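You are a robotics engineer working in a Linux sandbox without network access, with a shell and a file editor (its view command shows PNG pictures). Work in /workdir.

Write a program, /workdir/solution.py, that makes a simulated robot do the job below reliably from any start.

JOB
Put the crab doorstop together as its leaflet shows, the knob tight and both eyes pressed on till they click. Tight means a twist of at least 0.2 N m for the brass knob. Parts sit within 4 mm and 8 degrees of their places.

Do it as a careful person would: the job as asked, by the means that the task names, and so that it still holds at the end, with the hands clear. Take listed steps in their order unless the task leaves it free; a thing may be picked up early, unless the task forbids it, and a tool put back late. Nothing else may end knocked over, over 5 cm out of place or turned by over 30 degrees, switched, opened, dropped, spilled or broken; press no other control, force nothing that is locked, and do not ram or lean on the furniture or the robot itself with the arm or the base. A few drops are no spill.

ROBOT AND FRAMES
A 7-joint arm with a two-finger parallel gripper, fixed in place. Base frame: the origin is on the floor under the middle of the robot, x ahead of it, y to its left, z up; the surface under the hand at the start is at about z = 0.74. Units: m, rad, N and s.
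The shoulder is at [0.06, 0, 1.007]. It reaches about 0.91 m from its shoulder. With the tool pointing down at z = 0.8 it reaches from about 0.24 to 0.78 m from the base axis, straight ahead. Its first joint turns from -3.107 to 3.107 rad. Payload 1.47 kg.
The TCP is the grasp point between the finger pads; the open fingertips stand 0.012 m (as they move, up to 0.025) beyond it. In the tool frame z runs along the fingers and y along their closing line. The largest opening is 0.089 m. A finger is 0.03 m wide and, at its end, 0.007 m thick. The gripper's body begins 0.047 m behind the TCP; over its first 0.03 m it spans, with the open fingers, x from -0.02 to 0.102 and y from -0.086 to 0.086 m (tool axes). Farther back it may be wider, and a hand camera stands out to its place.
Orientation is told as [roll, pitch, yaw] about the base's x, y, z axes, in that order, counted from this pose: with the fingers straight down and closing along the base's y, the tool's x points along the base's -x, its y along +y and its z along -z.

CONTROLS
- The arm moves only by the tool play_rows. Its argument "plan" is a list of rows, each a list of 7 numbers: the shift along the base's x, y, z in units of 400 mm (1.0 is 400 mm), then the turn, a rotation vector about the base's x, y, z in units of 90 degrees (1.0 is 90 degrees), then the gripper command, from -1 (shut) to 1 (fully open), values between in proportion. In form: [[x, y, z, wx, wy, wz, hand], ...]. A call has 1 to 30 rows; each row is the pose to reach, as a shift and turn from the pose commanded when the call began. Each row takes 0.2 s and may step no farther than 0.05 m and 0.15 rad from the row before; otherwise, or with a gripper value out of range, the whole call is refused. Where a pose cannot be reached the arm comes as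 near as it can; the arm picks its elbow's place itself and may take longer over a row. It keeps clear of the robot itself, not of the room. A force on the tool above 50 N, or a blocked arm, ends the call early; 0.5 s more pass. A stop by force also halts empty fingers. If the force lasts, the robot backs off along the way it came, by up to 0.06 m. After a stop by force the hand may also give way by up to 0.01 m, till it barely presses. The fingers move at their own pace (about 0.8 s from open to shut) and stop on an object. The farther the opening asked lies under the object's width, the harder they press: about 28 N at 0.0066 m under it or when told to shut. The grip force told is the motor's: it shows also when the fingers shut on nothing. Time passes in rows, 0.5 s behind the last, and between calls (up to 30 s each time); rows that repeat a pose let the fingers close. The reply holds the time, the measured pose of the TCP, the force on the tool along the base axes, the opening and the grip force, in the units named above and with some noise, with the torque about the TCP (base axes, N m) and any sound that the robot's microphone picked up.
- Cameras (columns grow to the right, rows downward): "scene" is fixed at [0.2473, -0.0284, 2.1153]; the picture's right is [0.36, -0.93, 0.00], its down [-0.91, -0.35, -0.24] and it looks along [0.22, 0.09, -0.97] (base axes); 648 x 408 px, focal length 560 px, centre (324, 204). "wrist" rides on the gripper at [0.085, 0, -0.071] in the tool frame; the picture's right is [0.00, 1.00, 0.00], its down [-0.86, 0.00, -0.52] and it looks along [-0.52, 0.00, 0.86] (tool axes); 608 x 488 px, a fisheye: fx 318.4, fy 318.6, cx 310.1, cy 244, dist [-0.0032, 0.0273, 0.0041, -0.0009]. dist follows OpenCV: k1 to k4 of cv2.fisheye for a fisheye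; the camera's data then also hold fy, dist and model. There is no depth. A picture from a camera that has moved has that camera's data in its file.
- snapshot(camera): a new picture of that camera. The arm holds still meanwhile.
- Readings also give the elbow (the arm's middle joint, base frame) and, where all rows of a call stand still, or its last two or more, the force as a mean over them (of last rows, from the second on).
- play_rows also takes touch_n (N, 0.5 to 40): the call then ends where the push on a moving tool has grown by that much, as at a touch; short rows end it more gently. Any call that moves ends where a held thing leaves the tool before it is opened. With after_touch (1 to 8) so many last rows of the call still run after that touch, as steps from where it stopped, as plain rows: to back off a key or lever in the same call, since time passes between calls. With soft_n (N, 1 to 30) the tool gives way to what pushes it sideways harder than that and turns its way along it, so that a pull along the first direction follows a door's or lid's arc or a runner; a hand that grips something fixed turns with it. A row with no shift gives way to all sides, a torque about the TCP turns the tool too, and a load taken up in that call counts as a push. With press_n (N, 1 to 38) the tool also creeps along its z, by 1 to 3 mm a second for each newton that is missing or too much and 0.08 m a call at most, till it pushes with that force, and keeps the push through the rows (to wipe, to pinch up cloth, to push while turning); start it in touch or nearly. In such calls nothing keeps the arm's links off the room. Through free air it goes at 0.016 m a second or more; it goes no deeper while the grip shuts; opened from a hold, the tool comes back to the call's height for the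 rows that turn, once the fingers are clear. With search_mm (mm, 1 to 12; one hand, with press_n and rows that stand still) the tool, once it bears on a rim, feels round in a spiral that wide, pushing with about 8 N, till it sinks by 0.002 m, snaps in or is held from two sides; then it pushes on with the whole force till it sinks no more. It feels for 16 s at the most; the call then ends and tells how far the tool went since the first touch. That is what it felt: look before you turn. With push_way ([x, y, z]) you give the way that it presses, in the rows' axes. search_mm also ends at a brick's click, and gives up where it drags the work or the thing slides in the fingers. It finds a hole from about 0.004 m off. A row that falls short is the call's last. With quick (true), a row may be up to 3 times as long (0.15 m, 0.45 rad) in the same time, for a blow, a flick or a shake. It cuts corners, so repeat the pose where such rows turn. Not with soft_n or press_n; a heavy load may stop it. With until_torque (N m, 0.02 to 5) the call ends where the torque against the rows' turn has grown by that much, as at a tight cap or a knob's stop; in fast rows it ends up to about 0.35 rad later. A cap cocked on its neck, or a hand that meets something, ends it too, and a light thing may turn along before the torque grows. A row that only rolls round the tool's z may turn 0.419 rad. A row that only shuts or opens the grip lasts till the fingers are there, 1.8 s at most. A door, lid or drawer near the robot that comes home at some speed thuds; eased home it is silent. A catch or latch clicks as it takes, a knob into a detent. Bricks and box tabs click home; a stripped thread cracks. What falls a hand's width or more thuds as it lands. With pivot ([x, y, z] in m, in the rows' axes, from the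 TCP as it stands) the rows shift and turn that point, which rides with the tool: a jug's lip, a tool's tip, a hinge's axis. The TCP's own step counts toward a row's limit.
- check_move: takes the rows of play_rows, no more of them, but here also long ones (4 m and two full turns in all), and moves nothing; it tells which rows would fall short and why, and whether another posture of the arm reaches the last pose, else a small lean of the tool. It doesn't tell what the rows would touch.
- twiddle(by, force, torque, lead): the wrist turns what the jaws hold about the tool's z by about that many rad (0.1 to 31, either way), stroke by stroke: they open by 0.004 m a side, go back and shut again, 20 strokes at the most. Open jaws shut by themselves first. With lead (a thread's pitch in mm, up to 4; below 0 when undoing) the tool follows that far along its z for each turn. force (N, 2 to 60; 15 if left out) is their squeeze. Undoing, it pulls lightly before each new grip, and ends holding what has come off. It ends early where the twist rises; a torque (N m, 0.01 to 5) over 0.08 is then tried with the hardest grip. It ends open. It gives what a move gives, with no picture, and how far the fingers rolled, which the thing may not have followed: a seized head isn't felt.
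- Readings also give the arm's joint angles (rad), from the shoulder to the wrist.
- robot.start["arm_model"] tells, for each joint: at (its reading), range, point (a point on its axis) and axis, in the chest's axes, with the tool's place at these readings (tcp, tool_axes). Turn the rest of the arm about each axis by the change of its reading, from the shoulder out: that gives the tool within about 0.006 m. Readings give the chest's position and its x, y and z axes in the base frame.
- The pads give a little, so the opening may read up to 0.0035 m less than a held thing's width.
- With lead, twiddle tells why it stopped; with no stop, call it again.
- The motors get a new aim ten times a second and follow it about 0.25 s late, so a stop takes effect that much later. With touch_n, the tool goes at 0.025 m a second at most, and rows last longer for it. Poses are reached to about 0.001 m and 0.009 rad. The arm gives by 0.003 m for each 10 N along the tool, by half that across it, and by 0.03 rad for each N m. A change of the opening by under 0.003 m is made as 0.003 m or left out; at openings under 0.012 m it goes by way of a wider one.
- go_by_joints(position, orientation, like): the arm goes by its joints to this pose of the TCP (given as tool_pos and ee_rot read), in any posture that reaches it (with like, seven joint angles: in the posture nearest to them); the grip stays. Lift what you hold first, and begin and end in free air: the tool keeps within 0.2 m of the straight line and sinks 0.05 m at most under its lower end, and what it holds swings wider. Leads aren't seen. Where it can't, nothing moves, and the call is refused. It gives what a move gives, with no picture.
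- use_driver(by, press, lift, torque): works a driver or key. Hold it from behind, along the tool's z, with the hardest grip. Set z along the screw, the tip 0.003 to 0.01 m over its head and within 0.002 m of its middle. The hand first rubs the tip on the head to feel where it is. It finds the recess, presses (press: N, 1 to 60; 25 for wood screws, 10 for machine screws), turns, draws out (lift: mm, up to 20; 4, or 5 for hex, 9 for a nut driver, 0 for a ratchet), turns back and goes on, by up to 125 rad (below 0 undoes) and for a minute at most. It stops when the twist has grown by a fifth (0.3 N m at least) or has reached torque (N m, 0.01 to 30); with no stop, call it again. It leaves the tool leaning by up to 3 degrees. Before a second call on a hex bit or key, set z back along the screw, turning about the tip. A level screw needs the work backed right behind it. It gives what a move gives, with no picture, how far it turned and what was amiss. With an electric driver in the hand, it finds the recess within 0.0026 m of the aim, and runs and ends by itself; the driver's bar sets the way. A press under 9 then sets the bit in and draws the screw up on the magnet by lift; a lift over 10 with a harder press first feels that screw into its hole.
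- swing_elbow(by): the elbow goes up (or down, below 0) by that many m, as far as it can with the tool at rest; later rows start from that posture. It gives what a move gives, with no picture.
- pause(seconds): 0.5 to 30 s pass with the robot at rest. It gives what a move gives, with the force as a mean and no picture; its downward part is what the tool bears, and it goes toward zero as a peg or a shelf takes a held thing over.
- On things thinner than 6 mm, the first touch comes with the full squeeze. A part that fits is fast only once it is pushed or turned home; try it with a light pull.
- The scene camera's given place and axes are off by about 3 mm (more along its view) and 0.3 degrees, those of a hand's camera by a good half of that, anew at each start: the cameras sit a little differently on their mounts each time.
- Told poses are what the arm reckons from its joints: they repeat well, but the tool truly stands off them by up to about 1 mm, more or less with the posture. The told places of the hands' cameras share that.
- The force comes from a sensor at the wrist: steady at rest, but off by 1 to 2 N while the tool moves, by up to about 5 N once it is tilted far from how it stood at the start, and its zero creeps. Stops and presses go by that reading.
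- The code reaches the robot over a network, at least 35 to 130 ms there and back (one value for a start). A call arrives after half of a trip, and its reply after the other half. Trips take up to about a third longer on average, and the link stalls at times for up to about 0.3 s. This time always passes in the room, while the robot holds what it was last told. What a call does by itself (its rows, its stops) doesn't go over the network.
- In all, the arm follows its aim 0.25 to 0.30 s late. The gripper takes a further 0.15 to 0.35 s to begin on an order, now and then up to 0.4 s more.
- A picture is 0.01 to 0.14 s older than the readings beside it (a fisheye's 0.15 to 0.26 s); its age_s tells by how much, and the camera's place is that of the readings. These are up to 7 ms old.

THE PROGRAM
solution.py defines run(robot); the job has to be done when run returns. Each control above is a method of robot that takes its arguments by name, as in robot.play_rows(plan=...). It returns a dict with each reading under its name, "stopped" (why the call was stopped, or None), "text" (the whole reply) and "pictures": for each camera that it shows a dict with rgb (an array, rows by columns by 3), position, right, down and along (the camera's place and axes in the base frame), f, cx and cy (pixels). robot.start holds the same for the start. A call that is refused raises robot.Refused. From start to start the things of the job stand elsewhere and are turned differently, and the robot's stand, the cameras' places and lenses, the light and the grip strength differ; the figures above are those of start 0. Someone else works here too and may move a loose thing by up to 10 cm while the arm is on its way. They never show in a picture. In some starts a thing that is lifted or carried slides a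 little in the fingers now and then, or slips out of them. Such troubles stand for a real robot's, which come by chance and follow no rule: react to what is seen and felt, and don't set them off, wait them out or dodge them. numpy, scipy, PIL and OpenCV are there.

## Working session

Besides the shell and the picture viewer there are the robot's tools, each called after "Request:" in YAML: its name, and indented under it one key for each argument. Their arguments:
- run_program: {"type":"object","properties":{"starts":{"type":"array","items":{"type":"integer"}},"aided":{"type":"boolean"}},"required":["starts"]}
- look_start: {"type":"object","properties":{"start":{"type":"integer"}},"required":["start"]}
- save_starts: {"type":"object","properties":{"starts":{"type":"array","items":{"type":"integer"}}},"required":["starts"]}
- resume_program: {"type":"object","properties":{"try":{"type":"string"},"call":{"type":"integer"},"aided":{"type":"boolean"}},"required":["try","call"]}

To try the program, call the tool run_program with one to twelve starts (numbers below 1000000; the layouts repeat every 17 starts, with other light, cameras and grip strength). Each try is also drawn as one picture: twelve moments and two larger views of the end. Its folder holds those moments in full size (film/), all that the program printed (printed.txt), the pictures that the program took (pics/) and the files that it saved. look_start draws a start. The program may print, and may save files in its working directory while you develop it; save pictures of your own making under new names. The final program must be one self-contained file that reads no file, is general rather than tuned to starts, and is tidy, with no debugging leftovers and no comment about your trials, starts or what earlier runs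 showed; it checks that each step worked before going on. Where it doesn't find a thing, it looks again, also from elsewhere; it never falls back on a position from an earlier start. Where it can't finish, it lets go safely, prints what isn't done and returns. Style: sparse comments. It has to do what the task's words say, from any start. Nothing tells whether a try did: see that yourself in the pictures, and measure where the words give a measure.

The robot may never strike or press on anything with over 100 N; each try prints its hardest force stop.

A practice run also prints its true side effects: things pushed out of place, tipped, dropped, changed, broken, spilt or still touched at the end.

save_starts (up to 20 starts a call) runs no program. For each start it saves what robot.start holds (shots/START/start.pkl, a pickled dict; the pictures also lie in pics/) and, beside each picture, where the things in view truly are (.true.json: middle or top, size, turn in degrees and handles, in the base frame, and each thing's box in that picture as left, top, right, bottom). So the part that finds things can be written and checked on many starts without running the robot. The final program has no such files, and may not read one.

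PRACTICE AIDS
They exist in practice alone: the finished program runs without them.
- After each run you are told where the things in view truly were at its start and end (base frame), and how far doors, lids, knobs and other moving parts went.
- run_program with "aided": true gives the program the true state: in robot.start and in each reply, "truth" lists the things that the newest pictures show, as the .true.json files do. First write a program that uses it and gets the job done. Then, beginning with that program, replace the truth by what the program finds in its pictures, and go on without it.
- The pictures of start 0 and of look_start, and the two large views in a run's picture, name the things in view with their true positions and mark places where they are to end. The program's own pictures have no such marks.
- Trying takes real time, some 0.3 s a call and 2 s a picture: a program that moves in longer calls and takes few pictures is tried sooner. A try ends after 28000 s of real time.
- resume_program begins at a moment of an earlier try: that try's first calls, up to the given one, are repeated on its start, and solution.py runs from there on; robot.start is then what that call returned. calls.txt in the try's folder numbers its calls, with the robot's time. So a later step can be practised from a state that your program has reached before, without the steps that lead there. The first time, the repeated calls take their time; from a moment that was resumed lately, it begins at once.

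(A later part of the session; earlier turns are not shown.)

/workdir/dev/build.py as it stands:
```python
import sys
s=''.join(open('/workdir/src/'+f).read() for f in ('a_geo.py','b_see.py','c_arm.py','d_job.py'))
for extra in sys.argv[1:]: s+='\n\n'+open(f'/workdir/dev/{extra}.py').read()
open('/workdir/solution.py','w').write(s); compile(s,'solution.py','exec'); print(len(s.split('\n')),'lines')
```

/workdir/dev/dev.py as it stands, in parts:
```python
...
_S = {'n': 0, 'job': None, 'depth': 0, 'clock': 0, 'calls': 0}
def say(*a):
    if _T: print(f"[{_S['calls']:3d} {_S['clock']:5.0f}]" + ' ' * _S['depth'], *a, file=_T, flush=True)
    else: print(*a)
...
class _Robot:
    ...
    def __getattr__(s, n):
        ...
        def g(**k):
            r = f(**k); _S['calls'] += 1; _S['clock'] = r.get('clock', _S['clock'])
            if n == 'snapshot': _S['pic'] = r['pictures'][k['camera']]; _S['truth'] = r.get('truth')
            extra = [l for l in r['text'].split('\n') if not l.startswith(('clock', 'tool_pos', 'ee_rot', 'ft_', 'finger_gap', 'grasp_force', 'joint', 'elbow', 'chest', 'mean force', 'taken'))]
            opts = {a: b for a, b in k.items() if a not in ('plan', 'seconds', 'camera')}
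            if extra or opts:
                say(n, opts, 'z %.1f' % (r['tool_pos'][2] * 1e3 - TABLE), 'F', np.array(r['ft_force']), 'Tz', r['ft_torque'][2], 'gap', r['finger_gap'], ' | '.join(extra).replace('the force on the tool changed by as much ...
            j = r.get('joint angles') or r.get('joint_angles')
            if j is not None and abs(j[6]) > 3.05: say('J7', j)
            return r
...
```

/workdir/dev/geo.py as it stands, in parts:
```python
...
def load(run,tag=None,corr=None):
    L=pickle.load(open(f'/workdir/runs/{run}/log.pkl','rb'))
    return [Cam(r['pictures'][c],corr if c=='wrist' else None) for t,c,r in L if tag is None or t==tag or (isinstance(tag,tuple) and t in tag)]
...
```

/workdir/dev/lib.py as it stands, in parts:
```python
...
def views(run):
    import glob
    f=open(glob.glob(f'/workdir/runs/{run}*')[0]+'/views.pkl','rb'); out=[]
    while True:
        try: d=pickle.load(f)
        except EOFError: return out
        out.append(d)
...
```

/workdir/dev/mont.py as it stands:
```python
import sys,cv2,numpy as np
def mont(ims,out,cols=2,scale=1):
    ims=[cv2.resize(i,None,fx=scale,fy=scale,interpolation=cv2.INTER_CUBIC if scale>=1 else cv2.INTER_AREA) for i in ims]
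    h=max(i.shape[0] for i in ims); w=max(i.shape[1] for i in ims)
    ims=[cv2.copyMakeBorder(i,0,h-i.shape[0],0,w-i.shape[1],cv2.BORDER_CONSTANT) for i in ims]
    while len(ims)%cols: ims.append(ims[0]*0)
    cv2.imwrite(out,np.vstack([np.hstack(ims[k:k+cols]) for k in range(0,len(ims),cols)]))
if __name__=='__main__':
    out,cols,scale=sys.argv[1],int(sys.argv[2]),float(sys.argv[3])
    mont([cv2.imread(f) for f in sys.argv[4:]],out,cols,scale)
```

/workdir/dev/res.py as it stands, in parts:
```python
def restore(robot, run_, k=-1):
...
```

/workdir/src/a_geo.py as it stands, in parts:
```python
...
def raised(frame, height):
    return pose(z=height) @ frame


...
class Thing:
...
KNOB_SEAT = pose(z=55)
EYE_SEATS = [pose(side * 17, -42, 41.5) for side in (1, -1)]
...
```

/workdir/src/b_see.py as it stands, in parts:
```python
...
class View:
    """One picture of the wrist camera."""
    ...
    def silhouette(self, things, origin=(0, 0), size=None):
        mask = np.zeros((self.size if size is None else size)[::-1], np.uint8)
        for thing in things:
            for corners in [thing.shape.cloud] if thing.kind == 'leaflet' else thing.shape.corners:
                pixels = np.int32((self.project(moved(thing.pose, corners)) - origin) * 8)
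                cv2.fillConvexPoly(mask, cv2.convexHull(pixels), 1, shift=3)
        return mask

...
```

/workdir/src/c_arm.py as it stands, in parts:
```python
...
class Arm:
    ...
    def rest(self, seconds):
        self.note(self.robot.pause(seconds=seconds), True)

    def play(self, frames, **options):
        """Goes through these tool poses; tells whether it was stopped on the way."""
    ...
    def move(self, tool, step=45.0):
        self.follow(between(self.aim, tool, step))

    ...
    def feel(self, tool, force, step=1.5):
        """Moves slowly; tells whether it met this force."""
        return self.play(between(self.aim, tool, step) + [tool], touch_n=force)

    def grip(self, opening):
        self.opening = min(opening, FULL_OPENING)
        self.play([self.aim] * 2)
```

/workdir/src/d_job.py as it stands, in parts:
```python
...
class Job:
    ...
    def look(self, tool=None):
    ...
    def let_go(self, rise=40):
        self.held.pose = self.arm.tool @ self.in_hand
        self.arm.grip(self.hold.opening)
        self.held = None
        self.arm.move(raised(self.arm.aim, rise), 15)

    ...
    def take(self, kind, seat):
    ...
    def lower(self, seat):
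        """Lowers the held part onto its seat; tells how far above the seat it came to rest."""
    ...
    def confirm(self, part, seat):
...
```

```bash
cd /workdir; ls runs/009_start2 runs/009_start2/film v | head -120; cat runs/009_start2/printed.txt; cat runs/009_start2/calls.txt | tail -32; cat runs/008_start2/trace.txt | cut -c1-220 | head -90
```

```text
runs/009_start2:
calls.txt
film
film.png
pics
printed.txt
solution.py
trace.txt
views.pkl

runs/009_start2/film:
00_0s.png
01_26s.png
02_55s.png
03_81s.png
04_108s.png
05_138s.png
06_166s.png
07_206s.png
08_258s.png
09_323s.png
10_416s.png
11_605s.png

v:
a.png
b.png
c.png
sc0.png
sc1.png
sc2.png
238 378.0 s pause
239 378.0 s snapshot
240 380.8 s play_rows
241 382.2 s pause
242 382.2 s snapshot
243 383.4 s play_rows
244 384.4 s play_rows
245 385.4 s play_rows
246 387.9 s play_rows
247 389.5 s play_rows
248 392.4 s play_rows
249 393.8 s pause
250 393.9 s snapshot
251 395.0 s play_rows
252 396.0 s play_rows
253 397.0 s play_rows
254 399.6 s play_rows
255 416.4 s twiddle
256 417.7 s pause
257 417.8 s snapshot
258 447.8 s twiddle
259 449.2 s pause
260 449.2 s snapshot
261 502.7 s twiddle
262 504.0 s pause
263 504.1 s snapshot
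264 589.0 s twiddle
265 590.3 s pause
266 590.4 s snapshot
267 603.4 s twiddle
268 604.7 s pause
269 604.8 s snapshot
[  1     3] go_by_joints {'position': [0.45, 0.0, 1.0], 'orientation': [0.0, 0.0, 3.141592653589793], 'like': [0, -0.3, 0, 1.9, 0, 1.3, 0]} z 259.6 F [0.2 0.1 0.2] Tz 0.0 gap 0.0888 
[ 19    33] mount error [-1.51  0.76  1.08 -0.11  0.14  0.11] belly [719.61  38.46   0.    -0.    -0.   -90.18]
[ 19    33] found belly[719.6,38.5,0.0,-0.0,-0.0,-90.2] leaflet[851.0,38.5,0.0,0.0,0.0,0.0] board[643.5,340.7,0.0,0.0,0.0,171.7] board[521.7,-97.8,0.0,-0.0,-0.0,-173.3] leg[633.4,271.4,22.0,-0.0,0.0,170.1] leg[526.1,-132
[ 19    33] mount leg [59.0,-23.0,16.0,0.0,0.0,-25.0]
[ 19    33]  best_belly_place
[ 19    33]   -> [719.6,38.5,0.0,-0.0,-0.0,-90.2]
[ 19    33]  pick leg[513.3,-29.0,22.0,-0.0,0.0,-172.7] grip(w12,lean0,yaw0)
[ 22    43]   v6 pick leg[513.9,-28.8,21.9,-0.0,0.0,-173.8] d [-0.67 -0.09 -0.07 -0.   -0.   -1.07] shows [1.   0.91] 23
[ 26    49]   play_rows {'touch_n': 6} z 46.0 F [0.  0.  0.2] Tz 0.0 gap 0.0207 
[ 27    51]  lower [59.0,-23.0,16.0,0.0,0.0,-25.0]
[ 30    55]   v7 track_held leg[697.1,-21.6,43.8,0.2,0.1,-115.1] d [-0.39  0.11  1.12 -0.03  0.23  0.08] shows [1.   0.78] 28
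[ 30    55]   v7 track_belly belly[719.9,38.4,-0.4,-0.0,-0.0,-90.2] d [ 0.06  0.27 -0.44 -0.   -0.   -0.02] shows [0.87 0.99] 118
[ 32    60]   play_rows {'touch_n': 5} z 41.6 F [-1.3 -0.2  3.2] Tz -0.02 gap 0.012 
[ 32    60]   -> 0.65
[ 34    62]  confirm leg[696.9,-20.9,16.2,-0.2,-0.1,-115.2] [59.0,-23.0,16.0,0.0,0.0,-25.0]
[ 36    64]   v8 confirm leg[696.6,-20.8,15.0,0.1,-0.3,-115.2] d [-0.02 -0.24 -1.17  0.18  0.11  0.01] shows [1.   0.92] 18
[ 36    64] mount leg [-59.0,-23.0,16.0,-0.0,-0.0,-155.0]
[ 36    64]  pick leg[633.4,271.4,22.0,-0.0,0.0,170.1] grip(w12,lean0,yaw0)
[ 39    69]   v9 pick leg[633.6,271.0,21.9,0.0,-0.0,171.2] d [-0.28  0.32 -0.09 -0.   -0.    1.14] shows [1.   0.88] 15
[ 43    75]   play_rows {'touch_n': 6} z 46.9 F [-0.1  0.3  0.3] Tz 0.0 gap 0.0212 
[ 44    76]  lower [-59.0,-23.0,16.0,-0.0,-0.0,-155.0]
[ 47    81]   v10 track_held leg[696.5,97.1,44.7,0.1,-0.0,114.8] d [ 0.58 -0.02  0.25  0.02 -0.27  0.03] shows [0.9  0.69] 30
[ 47    81]   v10 track_belly belly[719.4,38.0,-0.0,-0.0,-0.0,-90.2] d [ 0.35 -0.49 -0.04  0.   -0.   -0.  ] shows [0.88 0.98] 113
[ 51    87]   play_rows {'touch_n': 5} z 41.5 F [-2.1 -0.6  3.5] Tz -0.04 gap 0.012 
[ 51    87]   -> 0.21
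[ 53    90]  confirm leg[697.3,97.4,16.2,0.1,0.1,114.7] [-59.0,-23.0,16.0,-0.0,-0.0,-155.0]
[ 55    92]   v11 confirm leg[696.5,97.7,15.1,0.3,-0.2,115.0] d [ 0.58  0.54 -1.08 -0.08 -0.34  0.33] shows [0.89 0.89] 18
[ 55    92] mount leg [67.0,1.0,16.0,0.0,0.0,2.0]
[ 55    92]  pick leg[522.0,-97.6,22.0,-0.0,-0.0,-174.1] grip(w12,lean0,yaw0)
[ 58    96]   v12 pick leg[522.0,-98.3,21.9,-0.0,-0.0,-173.4] d [ 0.15  0.67 -0.06  0.   -0.    0.66] shows [1.   0.92] 17
[ 62   102]   play_rows {'touch_n': 6} z 46.2 F [-0.4  0.1  0.1] Tz 0.01 gap 0.0212 
[ 63   104]  lower [67.0,1.0,16.0,0.0,0.0,2.0]
[ 66   109]   v13 track_held leg[719.5,-27.9,44.8,-0.0,0.1,-88.2] d [ 0.73 -0.04 -0.01 -0.01 -0.19  0.22] shows [0.97 0.74] 31
[ 66   109]   v13 track_belly belly[719.8,38.7,-0.1,-0.0,-0.0,-90.1] d [-0.69  0.45 -0.13 -0.   -0.    0.05] shows [0.83 0.95] 106
[ 70   116]   play_rows {'touch_n': 5} z 40.3 F [-0.9 -0.1  2.3] Tz 0.02 gap 0.012 
[ 70   116]   -> 0.24
[ 72   118]  confirm leg[720.9,-28.4,16.1,-0.0,0.2,-88.2] [67.0,1.0,16.0,0.0,0.0,2.0]
[ 74   120]   v14 confirm leg[720.2,-28.9,15.1,-0.8,0.2,-87.9] d [ 0.43 -0.72 -0.99 -0.54 -0.5   0.35] shows [1.   0.92] 30
[ 74   120] mount leg [-67.0,1.0,16.0,0.0,0.0,178.0]
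[ 74   120]  pick leg[643.3,340.8,22.0,0.0,-0.0,171.6] grip(w12,lean0,yaw0)
[ 77   125]   v15 pick leg[643.5,340.1,21.9,0.0,-0.0,172.3] d [-0.27  0.66 -0.07 -0.   -0.    0.67] shows [1.   0.88] 17
[ 81   131]   play_rows {'touch_n': 6} z 46.6 F [-0.4  0.   0. ] Tz 0.0 gap 0.0212 
[ 82   132]  lower [-67.0,1.0,16.0,0.0,0.0,178.0]
[ 85   138]   v16 track_held leg[720.6,105.3,44.4,0.4,-0.1,87.7] d [ 0.46  0.16  0.38 -0.01 -0.15  0.34] shows [0.9  0.75] 29
[ 85   138]   v16 track_belly belly[719.6,38.2,0.2,0.0,0.0,-90.2] d [ 0.56 -0.27  0.23 -0.    0.   -0.06] shows [0.88 0.89] 104
[ 89   144]   play_rows {'touch_n': 5} z 41.2 F [-0.5  0.   1.1] Tz 0.01 gap 0.012 
[ 89   144]   -> -0.10
[ 91   147]  confirm leg[721.0,105.3,16.1,-0.1,0.1,87.7] [-67.0,1.0,16.0,0.0,0.0,178.0]
[ 93   148]   v17 confirm leg[720.5,105.6,15.7,-0.1,0.4,87.1] d [ 0.27  0.58 -0.44  0.16  0.19 -0.62] shows [1.   0.95] 18
[ 93   148] mount leg [57.0,25.0,16.0,0.0,0.0,28.0]
[ 93   148]  pick leg[526.1,-132.3,22.0,-0.0,0.0,-173.9] grip(w12,lean0,yaw0)
[ 96   154]   v18 pick leg[526.0,-133.0,21.9,-0.0,0.0,-173.0] d [ 0.18  0.74 -0.05 -0.   -0.    0.88] shows [1.   0.89] 17
[100   160]   play_rows {'touch_n': 6} z 46.1 F [-0.3  0.   0. ] Tz 0.0 gap 0.0212 
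[101   161]  lower [57.0,25.0,16.0,0.0,0.0,28.0]
[104   167]   v19 track_held leg[744.2,-18.7,45.1,0.1,-0.5,-62.4] d [ 0.67  0.19 -0.32  0.01 -0.32  0.24] shows [0.88 0.68] 26
[104   167]   v19 track_belly belly[720.0,38.7,-0.1,-0.0,-0.0,-90.1] d [-0.56  0.39 -0.12 -0.   -0.    0.06] shows [0.86 0.87] 124
[108   174]   play_rows {'touch_n': 5} z 40.3 F [-1.3  0.3  2.5] Tz 0.04 gap 0.012 
[108   174]   -> 0.55
[110   176]  confirm leg[744.8,-18.0,16.4,-0.1,0.1,-62.4] [57.0,25.0,16.0,0.0,0.0,28.0]
[112   178]   v20 confirm leg[744.7,-18.5,15.4,-0.7,0.0,-63.0] d [ 0.36 -0.34 -1.07 -0.49 -0.42 -0.53] shows [1.   0.94] 30
[112   178] mount leg [-57.0,25.0,16.0,0.0,0.0,152.0]
[112   178]  clear_away leg[653.3,409.9,22.0,0.0,-0.0,171.4] [720.0,38.7,-0.1,-0.0,-0.0,-90.1] 
[112   178]   shift leg[653.3,409.9,22.0,0.0,-0.0,171.4] [557.3,421.9,22.0,0.0,-0.0,171.4] grip(w12,lean0,yaw0)
[112   178]    pick leg[653.3,409.9,22.0,0.0,-0.0,171.4] grip(w12,lean0,yaw0)
[115   184]     v21 pick leg[652.9,409.7,21.9,0.0,-0.0,172.2] d [ 0.37  0.25 -0.05 -0.   -0.    0.81] shows [1.  0.9] 13
[119   190]     play_rows {'touch_n': 6} z 46.3 F [-0.2  0.1 -0.3] Tz 0.01 gap 0.0212 
[123   195]    v22 track_held leg[556.5,422.3,46.1,-0.6,-0.0,171.4] d [ 0.14 -0.05  1.2  -0.03  0.16  0.17] shows [0.93 0.73] 30
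[125   198]    play_rows {'touch_n': 4} z 46.5 F [-0.2  0.2 -0.7] Tz 0.01 gap 0.012 
[127   201]  pick leg[557.5,421.7,21.1,0.1,-0.6,171.4] grip(w12,lean-4,yaw0)
[130   204]   v23 pick leg[563.8,421.4,21.1,0.1,-0.6,171.3] d [-6.24 -0.67 -0.02  0.    0.01 -0.07] shows [0.64 0.72] 14
[133   209]   play_rows {'touch_n': 6} z 46.8 F [-0.3  0.1 -0.3] Tz 0.01 gap 0.0212 
[134   210]  lower [-57.0,25.0,16.0,0.0,0.0,152.0]
[137   216]   v24 track_held leg[744.9,94.0,44.4,0.2,-0.1,62.1] d [ 1.66 -0.84  0.5  -0.02 -0.02 -0.03] shows [0.59 0.8 ] 32
[137   216]   v24 track_held leg[747.1,101.1,30.9,3.6,-5.9,61.8] d [-2.97  0.31 10.81 -0.03 -6.39  0.16] shows [1.   0.92] 23
[137   216]   v24 track_belly belly[719.4,38.4,0.3,0.0,-0.0,-90.2] d [ 0.3  -0.52  0.34  0.    0.   -0.05] shows [0.9  0.58] 105
[140   222]   play_rows {'touch_n': 5} z 53.1 F [-0.9  0.   0.5] Tz -0.02 gap 0.012 
[140   222]   -> -0.07
[142   225]  confirm leg[745.2,95.3,16.3,-0.0,0.0,61.9] [-57.0,25.0,16.0,0.0,0.0,152.0]
[144   226]   v25 confirm leg[744.9,95.6,15.4,0.2,-0.7,61.6] d [ 0.11  0.39 -0.9  -0.18 -0.72 -0.31] shows [1.   0.98] 16
[144   226] mount paddle [33.0,40.0,16.0,0.0,0.0,60.0]
[144   226]  pick paddle[529.7,-167.1,22.0,-0.0,0.0,-173.7] grip(w12,lean-7,yaw0)
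[147   233]   v26 pick paddle[530.2,-168.1,22.0,-0.0,0.0,-173.2] d [-0.39  1.11 -0.03 -0.   -0.01  0.56] shows [0.91 0.85] 22
[150   238]   play_rows {'touch_n': 6} z 48.2 F [-0.3  0.2 -0.1] Tz 0.01 gap 0.0212 
[151   239]  lower [33.0,40.0,16.0,0.0,0.0,60.0]
[155   247]   v27 track_held paddle[759.8,5.5,44.4,0.0,-0.2,-30.9] d [-0.15  0.25  0.77  0.05 -0.11  0.22] shows [0.91 0.87] 34
[155   247]   v27 track_belly belly[719.6,38.9,-0.1,-0.0,-0.0,-90.1] d [-0.45  0.12 -0.14 -0.   -0.    0.08] shows [0.89 0.82] 118
[159   254]   play_rows {'touch_n': 5} z 42.3 F [-0.5 -0.1  2.3] Tz 0.02 gap 0.012 
[159   254]   -> -0.54
[161   256]  confirm paddle[759.7,5.7,15.3,0.1,0.2,-30.4] [33.0,40.0,16.0,0.0,0.0,60.0]
[163   258]   v28 confirm paddle[760.3,5.3,14.2,-0.1,-1.9,-31.1] d [ 0.78 -0.05 -1.12  0.33 -2.06 -0.74] shows [0.95 0.91] 21
```

View /workdir/runs/009_start2/film.png

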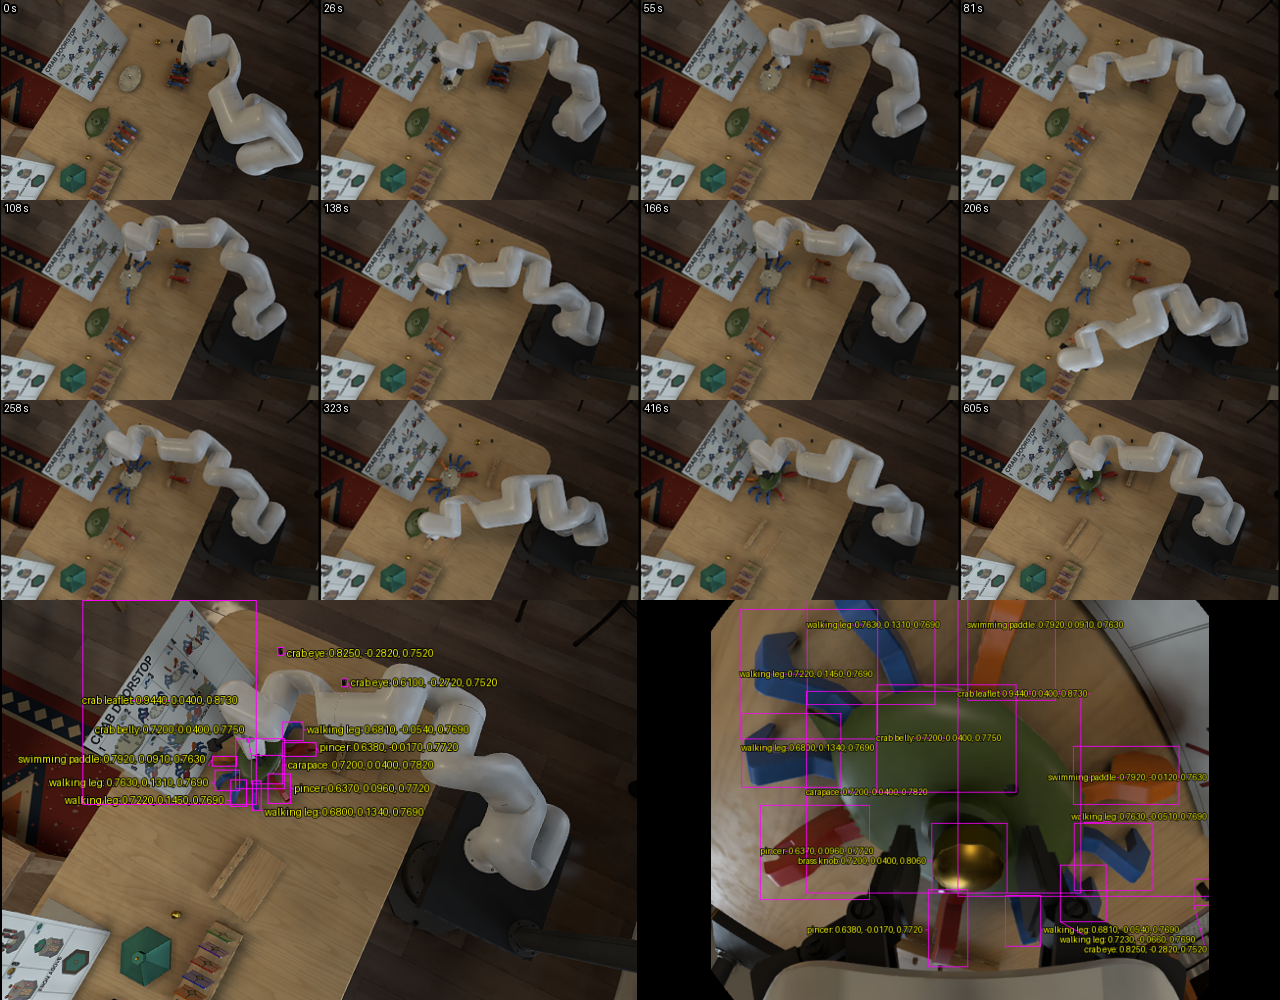

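```bash
cd /workdir; ls runs/009_start2/pics | tail -5
cat dev/lay.py; cat dev/t2.py
```

```text
305_wrist.png
309_wrist.json
309_wrist.png
312_wrist.json
312_wrist.png
import json,glob,numpy as np,cv2,math
from mont import mont
D=math.pi/180
def things(s):
    T={}
    for f in glob.glob(f'/workdir/shots/{s}/pics/*.true.json'):
        j=json.load(open(f)); j=j if isinstance(j,list) else j.get('things',j)
        for t in j:
            c=t.get('centre') or t.get('middle')
            T[(t['name'],round(c[0],2),round(c[1],2))]=t
    return list(T.values())
PEG=[(34,-40,-62,104),(59,-23,-25,85),(67,1,2,85),(57,25,28,85),(33,40,60,82)]
if __name__=='__main__':
  ims=[]
  for s in range(17):
    im=np.full((560,400,3),255,np.uint8); k=650
    px=lambda p:np.int32(np.round(np.c_[(1.0-np.array(p)[:,0])*k,(0.47-np.array(p)[:,1])*k]))[:,::-1]
    im=np.full((400,560,3),255,np.uint8)
    def rect(c,yaw,a0,a1,b):
        u=np.array([math.cos(yaw*D),math.sin(yaw*D)]); v=np.array([-u[1],u[0]]); c=np.array(c[:2])
        return [c+u*a0-v*b,c+u*a1-v*b,c+u*a1+v*b,c+u*a0+v*b]
    row=[]
    for t in things(s):
        c=t['centre']; z=t['size']; n=t['name']
        col={'walking leg':(255,0,0),'pincer':(0,0,255),'swimming paddle':(0,140,255),'carapace':(0,120,0),'brass knob':(0,200,200),'crab eye':(0,0,0)}.get(n,(120,120,120))
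        cv2.polylines(im,[px(rect(c,t['yaw'],-z[0]/2,z[0]/2,z[1]/2))],True,col,1)
        if n not in('walking leg','pincer','swimming paddle'): row.append(f"{n.split()[-1][:4]}({c[0]:.3f},{c[1]:.3f},{t['yaw']:.0f})")
        if n=='walking leg' and False: pass
    for x,y,a,L in PEG:
        for sg in (1,-1):
            cv2.fillPoly(im,[px(rect([.72+y/1e3,.04-sg*x/1e3],(a if sg>0 else 180-a)-90,-.008,L/1e3,.006))],(200,0,200))
    cv2.putText(im,str(s),(5,20),0,0.7,(0,0,0)); ims.append(im); print(s,' '.join(sorted(row)))
  mont(ims,'../v/a.png',4,0.85)
exec(open("lib.py").read())
class R: start=dict(finger_gap=.089,ee_rot=[0,0,0],tool_pos=[.45,0,1])
print(unpack(LOOKOUTS[0]),[in_reach(t) for t in LOOKOUTS+MORE_LOOKOUTS])
for s in range(6):
    vs,ts=oldviews('006_start%d'%s,('over','belly')); t0=time.time()
    j=Job(R); j.leaflet=find_leaflet(vs[:3])
    j.belly=max([h for v in vs[:3] for h in spot(v,'belly',[pose()],j.things())],key=lambda h:h[0])[1]
    j.mount_error,j.belly.pose=calibrate(vs,j.belly); j.belly_home=j.belly.pose
    for v in vs: v.frame=v.told@j.mount_error
    j.look=lambda t:vs[1]
    _find_parts(j,vs[:3]); t1=time.time()
    print(s,len(j.parts),short(j.leaflet),[short(b) for b in j.boards],[short(p) for p in j.parts if p.kind in ROUND])
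    b=j.best_belly_place(); print('  room',{t.kind+str(i):round(j.room(b,t)) for i,t in enumerate(j.things(j.belly)) if j.room(b,t)<10},f'{t1-t0:.1f} {time.time()-t1:.1f}')
```

```bash
cd /workdir; cat > dev/x.py <<'E'
def _run(robot):
    j = restore(robot, '009'); a = j.arm
    a.move(raised(a.aim, 40), 15)
    knob = Thing('knob', j.belly.pose @ KNOB_SEAT); j.parts.append(knob); j.confirm(knob, KNOB_SEAT)
    V = [pickle.load(f) for f in [open('/workdir/runs/008_start2/views.pkl', 'rb')] for _ in range(7)]
    j.overview = [(v, (v.labels == 0) | (cv2.dilate(v.silhouette([Thing(a_, b) for a_, b, c in V[6]['things'] if a_ != 'leaflet']), np.ones((9, 9))) > 0))
                  for v in [View(x['pic'], x['gap'], j.wood, j.mount_error) for x in V[:3]]]
    for seat in EYE_SEATS:
        j.take('eye', seat); part = j.held
        j.lower(seat)
        for force in (10, 15, 22, 30, 38):
            a.feel(raised(a.aim, -12), force, 1)
            say('height', (a.tool @ j.in_hand)[2, 3] - 41.5, a.reading['text'][-200:].replace('\n', '|'))
            if 'click' in a.reading['text']: break
        j.look()
        j.let_go(); j.confirm(part, seat)
        say([(t['name'], t['centre'], t['tilt']) for t in _S['truth'] if t['name'] in ('crab eye', 'crab belly', 'carapace')])
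E
python dev/build.py dev res x
```

```text
1211 lines
```

Request:
resume_program:
  try: "009_start2"
  call: 269
  aided: true

```text
start 2: the program ran to its end; ended at 692 s after 53 calls; force stops 2, the hardest at 53 N; side effects: none; picture: runs/010_start2/film.png
truly, at the start (base frame, m): walking leg middle [0.614, 0.416, 0.775], turned 172.0 degrees; swimming paddle middle [0.611, 0.382, 0.769], turned 172.0 degrees; walking leg middle [0.605, 0.347, 0.775], turned 172.0 degrees; pincer middle [0.591, 0.314, 0.778], turned 172.0 degrees; walking leg middle [0.595, 0.278, 0.775], turned 172.0 degrees; walking leg middle [0.476, -0.032, 0.775], turned -173.0 degrees; pincer middle [0.471, -0.068, 0.778], turned -173.0 degrees; walking leg middle [0.484, -0.102, 0.775], turned -173.0 degrees; walking leg middle [0.488, -0.137, 0.775], turned -173.0 degrees; swimming paddle middle [0.494, -0.171, 0.769], turned -173.0 degrees; carapace middle [0.764, 0.33, 0.752], turned -92.0 degrees; brass knob middle [0.683, -0.228, 0.751], turned -78.0 degrees; crab eye middle [0.825, -0.282, 0.752], turned -118.0 degrees; crab eye middle [0.61, -0.272, 0.752], turned -55.0 degrees; peg board middle [0.474, -0.103, 0.755], turned -83.0 degrees; crab belly middle [0.72, 0.04, 0.775], turned -90.0 degrees
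truly, at the end (base frame, m): walking leg middle [0.764, 0.131, 0.769], turned 61.0 degrees; swimming paddle middle [0.792, 0.091, 0.763], turned 30.0 degrees; walking leg middle [0.723, 0.145, 0.769], turned 88.0 degrees; pincer middle [0.638, 0.096, 0.772], turned 152.0 degrees; walking leg middle [0.681, 0.134, 0.769], turned 115.0 degrees; walking leg middle [0.681, -0.054, 0.769], turned -115.0 degrees; pincer middle [0.638, -0.017, 0.772], turned -152.0 degrees; walking leg middle [0.723, -0.066, 0.769], turned -88.0 degrees; walking leg middle [0.763, -0.051, 0.769], turned -62.0 degrees; swimming paddle middle [0.792, -0.012, 0.763], turned -31.0 degrees; carapace middle [0.721, 0.039, 0.782], turned -90.0 degrees; brass knob middle [0.72, 0.04, 0.806], turned -95.0 degrees; crab eye middle [0.678, 0.057, 0.797], turned -111.0 degrees; crab eye middle [0.678, 0.022, 0.795], turned -52.0 degrees; crab belly middle [0.72, 0.04, 0.775], turned -90.0 degrees; crab leaflet middle [0.944, 0.04, 0.873], turned -90.0 degrees
```

```bash
cd /workdir; cat runs/010_start2/trace.txt | cut -c1-520
```

```text
[  1   606] confirm knob[719.6,37.9,55.1,-0.0,0.0,-90.2] [0.0,0.0,55.0,0.0,0.0,0.0]
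[  3   608]  v0 confirm knob[721.6,38.6,54.8,-0.1,-1.1,-90.2] d [-0.68  2.05 -0.3   0.65 -0.76  0.  ] shows [0.67 0.91] 18
[  3   608] pick eye[609.4,-272.5,0.0,0.0,0.0,-0.0] grip(w15.5,lean0,yaw180)
[  6   612]  v1 pick eye[609.8,-273.3,0.2,-0.0,-0.0,-0.0] d [ 0.39 -0.8   0.15 -0.   -0.02  0.  ] shows [0.89 0.97] 28
[ 10   618]  play_rows {'touch_n': 6} z 26.7 F [ 0.   0.2 -0.1] Tz 0.01 gap 0.0239 
[ 11   620] lower [17.0,-42.0,41.5,0.0,0.0,0.0]
[ 14   624]  v2 track_held eye[677.3,20.9,67.5,0.4,-0.1,-0.1] d [ 0.59  0.06 -0.74  0.05  0.06  0.01] shows [0.73 0.92] 26
[ 18   630]  play_rows {'touch_n': 5} z 70.9 F [0.8 0.8 0.9] Tz 0.01 gap 0.0156 stopped in row 10: touch
[ 18   630]  -> 3.35
[ 19   632] play_rows {'touch_n': 10} z 70.8 F [0.  0.6 1. ] Tz 0.01 gap 0.0156 stopped in row 9: touch
[ 19   632] height 3.392752404833182 [[1.0, 0.0, 0.0], [0.0, 1.0, 0.0], [0.0, 0.0, 1.0]]|stopped in row 9: the force on the tool changed by as much as was asked; the commanded pose now lies on the row's line, as far along as the tool got
[ 20   635] play_rows {'touch_n': 15} z 70.9 F [1.8 1.5 0.8] Tz 0.01 gap 0.0156 stopped in row 11: touch
[ 20   635] height 3.4927789040809074 [1.0, 0.0, 0.0], [0.0, 1.0, 0.0], [0.0, 0.0, 1.0]]|stopped in row 11: the force on the tool changed by as much as was asked; the commanded pose now lies on the row's line, as far along as the tool got
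[ 21   638] play_rows {'touch_n': 22} z 69.4 F [-5.3  2.  15.9] Tz 0.0 gap 0.0156 heard: snap
[ 21   638] height 1.994620877744694 , 0.0011, 1.2041]|joints allow a turn about the tool's z of: [3.491, -3.491]|chest position: [-0.0004, 0.0001, 1.007]|chest axes: [[1.0, 0.0, 0.0005], [0.0, 1.0, 0.0], [-0.0005, 0.0, 1.0]]|heard: snap
[ 22   642] play_rows {'touch_n': 30} z 66.2 F [-10.6   1.3  28.8] Tz -0.03 gap 0.0152 
[ 22   642] height -1.2014005697357817 6]|elbow: [0.284, 0.002, 1.2029]|joints allow a turn about the tool's z of: [3.491, -3.491]|chest position: [-0.0009, 0.0, 1.007]|chest axes: [[1.0, 0.0, 0.0009], [0.0, 1.0, 0.0], [-0.0009, 0.0, 1.0]]
[ 23   645] play_rows {'touch_n': 38} z 66.1 F [-2.2  0.6  3.6] Tz -0.01 gap 0.0152 heard: pop | stops so far: 1, the hardest at 53 N | stopped in row 13: the force on the tool passed its limit at 53 N (the readings are from after the stop)
[ 23   645] height -1.305680041993945 0]]|heard: pop|stops so far: 1, the hardest at 53 N|stopped in row 13: the force on the tool passed its limit at 53 N (the readings are from after the stop); the commanded pose is now the measured one
[ 24   646] pause {} z 66.2 F [-1.8  0.5  3.4] Tz 0.0 gap 0.0152 stops so far: 1, the hardest at 53 N
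[ 26   648] play_rows {} z 66.0 F [-0.1  0.4 -0.1] Tz 0.01 gap 0.0244 heard: snap | stops so far: 1, the hardest at 53 N
[ 27   650] play_rows {} z 105.0 F [-0.1  0.1 -0.5] Tz 0.01 gap 0.0244 stops so far: 1, the hardest at 53 N
[ 27   650] confirm eye[680.4,21.1,40.3,-0.2,-0.7,-0.2] [17.0,-42.0,41.5,0.0,0.0,0.0]
[ 28   651]  pause {} z 104.9 F [-0.1  0.1 -0.4] Tz 0.01 gap 0.0244 stops so far: 1, the hardest at 53 N
[ 29   651]  v4 confirm eye[678.8,20.9,41.6,-0.2,-0.9,-0.2] d [-1.67 -0.21  1.35 -0.03 -0.22  0.  ] shows [0.61 0.77] 18
[ 29   651] [('carapace', [0.721, 0.039, 0.782], 0), ('crab eye', [0.825, -0.282, 0.752], 0), ('crab eye', [0.678, 0.022, 0.795], 0), ('crab belly', [0.72, 0.04, 0.775], 0)]
[ 29   651] pick eye[823.7,-283.2,-0.0,0.0,0.0,0.2] grip(w15.5,lean28,yaw180)
[ 30   654]  play_rows {} z 73.2 F [-0.1  0.3 -0.4] Tz 0.0 gap 0.0244 stops so far: 1, the hardest at 53 N
[ 31   655]  pause {} z 73.1 F [-0.1  0.3 -0.3] Tz -0.01 gap 0.0244 stops so far: 1, the hardest at 53 N
[ 32   655]  v5 pick eye[824.2,-283.5,0.1,-0.0,-0.0,0.2] d [ 0.53 -0.23  0.09 -0.   -0.01 -0.  ] shows [1.   0.93] 20
[ 33   657]  play_rows {} z 66.8 F [ 0.   0.4 -0.4] Tz -0.02 gap 0.0244 stops so far: 1, the hardest at 53 N
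[ 34   659]  play_rows {'touch_n': 6} z 30.9 F [ 0.1  0.3 -0.3] Tz -0.02 gap 0.0244 stops so far: 1, the hardest at 53 N
[ 35   661]  play_rows {} z 30.9 F [-0.1  0.5 -0.1] Tz -0.02 gap 0.0156 stops so far: 1, the hardest at 53 N
[ 35   661] lower [-17.0,-42.0,41.5,0.0,0.0,0.0]
[ 36   664]  play_rows {} z 97.6 F [ 0.2  0.1 -0.3] Tz 0.0 gap 0.0156 stops so far: 1, the hardest at 53 N
[ 37   666]  pause {} z 97.4 F [ 0.1  0.3 -0.4] Tz -0.01 gap 0.0156 stops so far: 1, the hardest at 53 N
[ 38   666]  v6 track_held eye[677.3,54.8,67.0,-0.1,0.1,0.0] d [ 0.64  0.06 -0.38  0.    0.02 -0.  ] shows [0.78 0.89] 18
[ 39   667]  play_rows {} z 83.6 F [ 0.1  0.5 -0.2] Tz -0.02 gap 0.0156 stops so far: 1, the hardest at 53 N
[ 40   668]  play_rows {} z 83.7 F [ 0.1  0.3 -0.3] Tz -0.01 gap 0.0156 stops so far: 1, the hardest at 53 N
[ 41   669]  play_rows {} z 83.5 F [ 0.1  0.4 -0.2] Tz -0.01 gap 0.0156 stops so far: 1, the hardest at 53 N
[ 42   672]  play_rows {'touch_n': 5} z 75.0 F [0.2 0.2 0.6] Tz 0.0 gap 0.0156 stops so far: 1, the hardest at 53 N | stopped in row 10: touch
[ 42   672]  -> 3.25
[ 43   674] play_rows {'touch_n': 10} z 74.9 F [0.  0.2 0.9] Tz -0.01 gap 0.0156 stops so far: 1, the hardest at 53 N | stopped in row 7: touch
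[ 43   674] height 3.294755137264957 .0, 0.0, 1.0]]|stops so far: 1, the hardest at 53 N|stopped in row 7: the force on the tool changed by as much as was asked; the commanded pose now lies on the row's line, as far along as the tool got
[ 44   677] play_rows {'touch_n': 15} z 74.9 F [-1.   0.2  2.1] Tz -0.02 gap 0.0156 stops so far: 1, the hardest at 53 N | stopped in row 13: touch
[ 44   677] height 3.39505287477256 1, 0.0, 1.0]]|stops so far: 1, the hardest at 53 N|stopped in row 13: the force on the tool changed by as much as was asked; the commanded pose now lies on the row's line, as far along as the tool got
[ 45   680] play_rows {'touch_n': 22} z 74.4 F [-10.2  -1.   17.9] Tz -0.02 gap 0.0156 stops so far: 1, the hardest at 53 N
[ 45   680] height 2.9997775715874866 turn about the tool's z of: [3.84, -4.014]|chest position: [-0.0007, -0.0003, 1.0071]|chest axes: [[1.0, 0.0, 0.0007], [0.0, 1.0, 0.0001], [-0.0007, -0.0001, 1.0]]|stops so far: 1, the hardest at 53 N
[ 46   683] play_rows {'touch_n': 30} z 70.2 F [-12.5  -1.4  28. ] Tz -0.05 gap 0.0156 stops so far: 1, the hardest at 53 N
[ 46   683] height -1.1004911778709925 turn about the tool's z of: [3.84, -4.189]|chest position: [-0.0009, -0.0003, 1.0071]|chest axes: [[1.0, 0.0, 0.0009], [0.0, 1.0, 0.0001], [-0.0009, -0.0001, 1.0]]|stops so far: 1, the hardest at 53 N
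[ 47   686] play_rows {'touch_n': 38} z 70.7 F [-4.2 -0.3  5. ] Tz 0.0 gap 0.0156 stops so far: 2, the hardest at 53 N | stopped in row 13: the force on the tool passed its limit at 52 N (the readings are from after the stop)
[ 47   686] height -0.563331417130982 03, 0.0, 1.0]]|stops so far: 2, the hardest at 53 N|stopped in row 13: the force on the tool passed its limit at 52 N (the readings are from after the stop); the commanded pose is now the measured one
[ 48   687] pause {} z 70.7 F [-4.3 -0.5  5.1] Tz 0.0 gap 0.0156 stops so far: 2, the hardest at 53 N
[ 50   690] play_rows {} z 70.7 F [ 0.2  0.2 -0.2] Tz 0.0 gap 0.0248 stops so far: 2, the hardest at 53 N
[ 51   691] play_rows {} z 109.0 F [ 0.1  0.2 -0.3] Tz -0.02 gap 0.0248 stops so far: 2, the hardest at 53 N
[ 51   691] confirm eye[682.5,55.7,40.9,0.1,-2.8,-0.2] [-17.0,-42.0,41.5,0.0,0.0,0.0]
[ 52   692]  pause {} z 108.8 F [ 0.2  0.1 -0.2] Tz -0.01 gap 0.0248 stops so far: 2, the hardest at 53 N
[ 53   692]  v8 confirm eye[678.7,55.3,42.3,0.1,-3.4,-0.2] d [-3.89 -0.39  1.4  -0.03 -0.62 -0.  ] shows [0.85 0.87] 20
[ 53   692] [('carapace', [0.721, 0.039, 0.782], 0), ('crab eye', [0.678, 0.057, 0.797], 0), ('crab eye', [0.678, 0.022, 0.795], 0), ('crab belly', [0.72, 0.04, 0.775], 0)]
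[ 53   692] cpu 2
```

```bash
cd /workdir; sed -n '305,315p' runs/010_start2/calls.txt; sed -i "s/'mean force', 'taken'/'mean force', 'taken', 'stops so far'/" dev/dev.py; cat > dev/x.py <<'E'
def _run(robot):
    print(robot.start.keys())
    j = restore(robot, '010', 6); a = j.arm; a.opening = 0
    for kw in (dict(press_n=12, soft_n=1), dict(press_n=20, soft_n=1), dict(press_n=30, soft_n=1), dict(press_n=38, soft_n=1)):
        try:
            a.play([a.aim] * 15, push_way=[0, 0, -1], **kw); say(a.tool[:3, 3], a.reading['ee_rot'], a.reading['ft_torque'])
        except robot.Refused as e:
            say('refused', e); kw.pop('soft_n')
            a.play([a.aim] * 15, push_way=[0, 0, -1], **kw); say(a.tool[:3, 3], a.reading['ee_rot'], a.reading['ft_torque'])
        if 'snap' in a.reading['text']: break
    print(a.reading)
    a.grip(25); a.rest(0.5); a.move(raised(a.aim, 30)); j.look()
    say([(t['name'], t['centre'], t['tilt']) for t in _S['truth'] if t['name'] in ('crab eye', 'crab belly', 'carapace')])
E
python dev/build.py dev res x
```

```text
305 664.3 s play_rows
306 665.6 s pause
307 665.6 s snapshot
308 666.8 s play_rows
309 667.8 s play_rows
310 668.8 s play_rows
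311 671.5 s play_rows
312 673.5 s play_rows
313 676.6 s play_rows
314 679.8 s play_rows
315 683.0 s play_rows
1207 lines
```

Request:
resume_program:
  try: "010_start2"
  call: 311
  aided: true

```text
start 2: the program ran to its end; ended at 684 s after 7 calls; force stops 1, the hardest at 53 N; side effects: none; picture: runs/011_start2/film.png
truly, at the start (base frame, m): walking leg middle [0.614, 0.416, 0.775], turned 172.0 degrees; swimming paddle middle [0.611, 0.382, 0.769], turned 172.0 degrees; walking leg middle [0.605, 0.347, 0.775], turned 172.0 degrees; pincer middle [0.591, 0.314, 0.778], turned 172.0 degrees; walking leg middle [0.595, 0.278, 0.775], turned 172.0 degrees; walking leg middle [0.476, -0.032, 0.775], turned -173.0 degrees; pincer middle [0.471, -0.068, 0.778], turned -173.0 degrees; walking leg middle [0.484, -0.102, 0.775], turned -173.0 degrees; walking leg middle [0.488, -0.137, 0.775], turned -173.0 degrees; swimming paddle middle [0.494, -0.171, 0.769], turned -173.0 degrees; carapace middle [0.764, 0.33, 0.752], turned -92.0 degrees; brass knob middle [0.683, -0.228, 0.751], turned -78.0 degrees; crab eye middle [0.825, -0.282, 0.752], turned -118.0 degrees; crab eye middle [0.61, -0.272, 0.752], turned -55.0 degrees; peg board middle [0.474, -0.103, 0.755], turned -83.0 degrees; crab belly middle [0.72, 0.04, 0.775], turned -90.0 degrees
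truly, at the end (base frame, m): walking leg middle [0.763, 0.131, 0.769], turned 61.0 degrees; swimming paddle middle [0.792, 0.091, 0.763], turned 30.0 degrees; walking leg middle [0.722, 0.145, 0.769], turned 88.0 degrees; pincer middle [0.637, 0.096, 0.772], turned 152.0 degrees; walking leg middle [0.68, 0.134, 0.769], turned 115.0 degrees; walking leg middle [0.681, -0.054, 0.769], turned -115.0 degrees; pincer middle [0.638, -0.017, 0.772], turned -152.0 degrees; walking leg middle [0.723, -0.066, 0.769], turned -87.0 degrees; walking leg middle [0.763, -0.051, 0.769], turned -62.0 degrees; swimming paddle middle [0.792, -0.012, 0.763], turned -31.0 degrees; carapace middle [0.721, 0.039, 0.782], turned -90.0 degrees; brass knob middle [0.72, 0.04, 0.806], turned -95.0 degrees; crab eye middle [0.678, 0.056, 0.796], turned -118.0 degrees; crab eye middle [0.678, 0.022, 0.795], turned -52.0 degrees; crab belly middle [0.72, 0.04, 0.775], turned -90.0 degrees; peg board middle [0.474, -0.103, 0.755], turned -83.0 degrees
's z of": [3.84, -4.189], 'chest position': [-0.0004, 0.0001, 1.007], 'chest axes': [[1.0, 0.0, 0.0004], [0.0, 1.0, 0.0], [-0.0004, 0.0, 1.0]], 'heard': 'snap', 'stops so far': '1, the hardest at 53 N', 'truth': [{'name': 'walking leg', 'centre': [0.763, 0.131, 0.769], 'size': [0.093, 0.016, 0.058], 'yaw': 61.0, 'tilt': 0, 'foot_top_z': [0.74, 0.798]}, {'name': 'swimming paddle', 'centre': [0.792, 0.091, 0.763], 'size': [0.09, 0.016, 0.046], 'yaw': 30.0, 'tilt': 0, 'foot_top_z': [0.74, 0.786]}, {'name': 'walking leg', 'centre': [0.722, 0.145, 0.769], 'size': [0.093, 0.016, 0.058], 'yaw': 88.0, 'tilt': 0, 'foot_top_z': [0.74, 0.798]}, {'name': 'pincer', 'centre': [0.637, 0.096, 0.772], 'size': [0.112, 0.016, 0.064], 'yaw': 152.0, 'tilt': 0, 'foot_top_z':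 [0.74, 0.804]}, {'name': 'walking leg', 'centre': [0.68, 0.134, 0.769], 'size': [0.093, 0.016, 0.058], 'yaw': 115.0, 'tilt': 0, 'foot_top_z': [0.74, 0.798]}, {'name': 'walking leg', 'centre': [0.681, -0.054, 0.769], 'size': [0.093, 0.016, 0.058], 'yaw': -115.0, 'tilt': 0, 'foot_top_z': [0.74, 0.798]}, {'name': 'pincer', 'centre': [0.638, -0.017, 0.772], 'size': [0.112, 0.016, 0.064], 'yaw': -152.0, 'tilt': 0, 'foot_top_z': [0.74, 0.804]}, {'name': 'walking leg', 'centre': [0.723, -0.066, 0.769], 'size': [0.093, 0.016, 0.058], 'yaw': -87.0, 'tilt': 0, 'foot_top_z': [0.74, 0.798]}, {'name': 'walking leg', 'centre': [0.763, -0.051, 0.769], 'size': [0.093, 0.016, 0.058], 'yaw': -62.0, 'tilt': 0, 'foot_top_z': [0.74, 0.798]}, {'name': 'swimming paddle', 'centre': [0.792, -0.012, 0.763], 'size': [0.09, 0.016, 0.046], 'yaw': -31.0, 'tilt': 0, 'foot_top_z': [0.74, 0.786]}, {'name': 'carapace', 'centre': [0.721, 0.039, 0.782], 'size': [0.208, 0.115, 0.025], 'yaw': -90.0, 'tilt': 0, 'foot_top_z': [0.77, 0.795]}, {'name': 'brass knob', 'centre': [0.72, 0.04, 0.806], 'size': [0.032, 0.032, 0.023], 'yaw': -95.0, 'tilt': 0, 'foot_top_z': [0.795, 0.818]}, {'name': 'crab eye', 'centre': [0.678, 0.056, 0.796], 'size': [0.016, 0.016, 0.025], 'yaw': -117.0, 'tilt': 0, 'foot_top_z': [0.783, 0.808]}, {'name': 'crab eye', 'centre': [0.678, 0.022, 0.795], 'size': [0.016, 0.016, 0.025], 'yaw': -52.0, 'tilt': 0, 'foot_top_z': [0.783, 0.808]}, {'name': 'crab belly', 'centre': [0.72, 0.04, 0.775], 'size': [0.16, 0.112, 0.07], 'yaw': -90.0, 'tilt': 0, 'foot_top_z': [0.74, 0.81]}, {'name': 'peg board', 'centre': [0.474, -0.103, 0.755], 'size': [0.176, 0.126, 0.03], 'yaw': -83.0, 'tilt': 0, 'foot_top_z': [0.74, 0.77]}], 'pictures': {}}
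```

```bash
cd /workdir; cat runs/011_start2/trace.txt | cut -c1-620; cat runs/011_start2/printed.txt | cut -c1-2500
```

```text
[  1   676] play_rows {'push_way': [0, 0, -1], 'press_n': 12, 'soft_n': 1} z 74.4 F [-0.6  0.1 12.4] Tz 0.0 gap 0.0156 
[  1   676] [670.2  54.9  74.4] [-0.011, 0.522, 3.136] [-0.03, -0.09, 0.0]
[  2   679] play_rows {'push_way': [0, 0, -1], 'press_n': 20, 'soft_n': 1} z 73.0 F [ 0.4  0.4 19.7] Tz -0.02 gap 0.0156 heard: snap
[  2   679] [669.8  55.2  73. ] [-0.004, 0.543, 3.138] [0.0, -0.15, -0.02]
[  7   684] [('carapace', [0.721, 0.039, 0.782], 0), ('crab eye', [0.678, 0.056, 0.796], 0), ('crab eye', [0.678, 0.022, 0.795], 0), ('crab belly', [0.72, 0.04, 0.775], 0)]
[  7   684] cpu 1
dict_keys(['stopped', 'text', 'clock', 'tool_pos', 'ee_rot', 'ft_force', 'ft_torque', 'finger_gap', 'grasp_force', 'joint angles', 'elbow', "joints allow a turn about the tool's z of", 'chest position', 'chest axes', 'stops so far', 'stopped in row 10', 'truth', 'pictures', 'arm_model'])
{'stopped': None, 'text': "clock: 679.1\ntool_pos: [0.6698, 0.0552, 0.813]\nee_rot: [-0.004, 0.543, 3.138]\nft_force: [0.4, 0.4, 19.7]\nmean force: [-1.56, -0.03, 18.6]\nft_torque: [0.0, -0.15, -0.02]\nfinger_gap: 0.0156\ngrasp_force: 27.7\njoint angles: [0.195, 0.482, -0.117, 2.135, -0.12, -0.012, 0.229]\nelbow: [0.2401, 0.0289, 1.2419]\njoints allow a turn about the tool's z of: [3.84, -4.189]\nchest position: [-0.0004, 0.0001, 1.007]\nchest axes: [[1.0, 0.0, 0.0004], [0.0, 1.0, 0.0], [-0.0004, 0.0, 1.0]]\nheard: snap\nstops so far: 1, the hardest at 53 N", 'clock': 679.1, 'tool_pos': [0.6698, 0.0552, 0.813], 'ee_rot': [-0.004, 0.543, 3.138], 'ft_force': [0.4, 0.4, 19.7], 'mean force': [-1.56, -0.03, 18.6], 'ft_torque': [0.0, -0.15, -0.02], 'finger_gap': 0.0156, 'grasp_force':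 27.7, 'joint angles': [0.195, 0.482, -0.117, 2.135, -0.12, -0.012, 0.229], 'elbow': [0.2401, 0.0289, 1.2419], "joints allow a turn about the tool's z of": [3.84, -4.189], 'chest position': [-0.0004, 0.0001, 1.007], 'chest axes': [[1.0, 0.0, 0.0004], [0.0, 1.0, 0.0], [-0.0004, 0.0, 1.0]], 'heard': 'snap', 'stops so far': '1, the hardest at 53 N', 'truth': [{'name': 'walking leg', 'centre': [0.763, 0.131, 0.769], 'size': [0.093, 0.016, 0.058], 'yaw': 61.0, 'tilt': 0, 'foot_top_z': [0.74, 0.798]}, {'name': 'swimming paddle', 'centre': [0.792, 0.091, 0.763], 'size': [0.09, 0.016, 0.046], 'yaw': 30.0, 'tilt': 0, 'foot_top_z': [0.74, 0.786]}, {'name': 'walking leg', 'centre': [0.722, 0.145, 0.769], 'size': [0.093, 0.016, 0.058], 'yaw': 88.0, 'tilt': 0, 'foot_top_z': [0.74, 0.798]}, {'name': 'pincer', 'centre': [0.637, 0.096, 0.772], 'size': [0.112, 0.016, 0.064], 'yaw': 152.0, 'tilt': 0, 'foot_top_z': [0.74, 0.804]}, {'name': 'walking leg', 'centre': [0.68, 0.134, 0.769], 'size': [0.093, 0.016, 0.058], 'yaw': 115.0, 'tilt': 0, 'foot_top_z': [0.74, 0.798]}, {'name': 'walking leg', 'centre': [0.681, -0.054, 0.769], 'size': [0.093, 0.016, 0.058], 'yaw': -115.0, 'tilt': 0, 'foot_top_z': [0.74, 0.798]}, {'name': 'pincer', 'centre': [0.638, -0.017, 0.772], 'size': [0.112, 0.016, 0.064], 'yaw': -152.0, 'tilt': 0, 'foot_top_z': [0.74, 0.804]}, {'name': 'walking leg', 'centre': [0.723, -0.066, 0.769], 'size': [0.093, 0.016, 0.058], 'yaw': -87.0, 'tilt': 0, 'foot_top_z': [0.74, 0.798]}, {'name': 'walking leg', 'centre': [0.763, -0.051, 0.769], 'size': [0.093, 0.016, 0.058], 'yaw': -62.0, 'tilt': 0, 'foot_top_z': [0.74, 0.798]}, {'name': 'swimming paddle', 'centre': [0.792, -0.012, 0.763], 'size': 
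```

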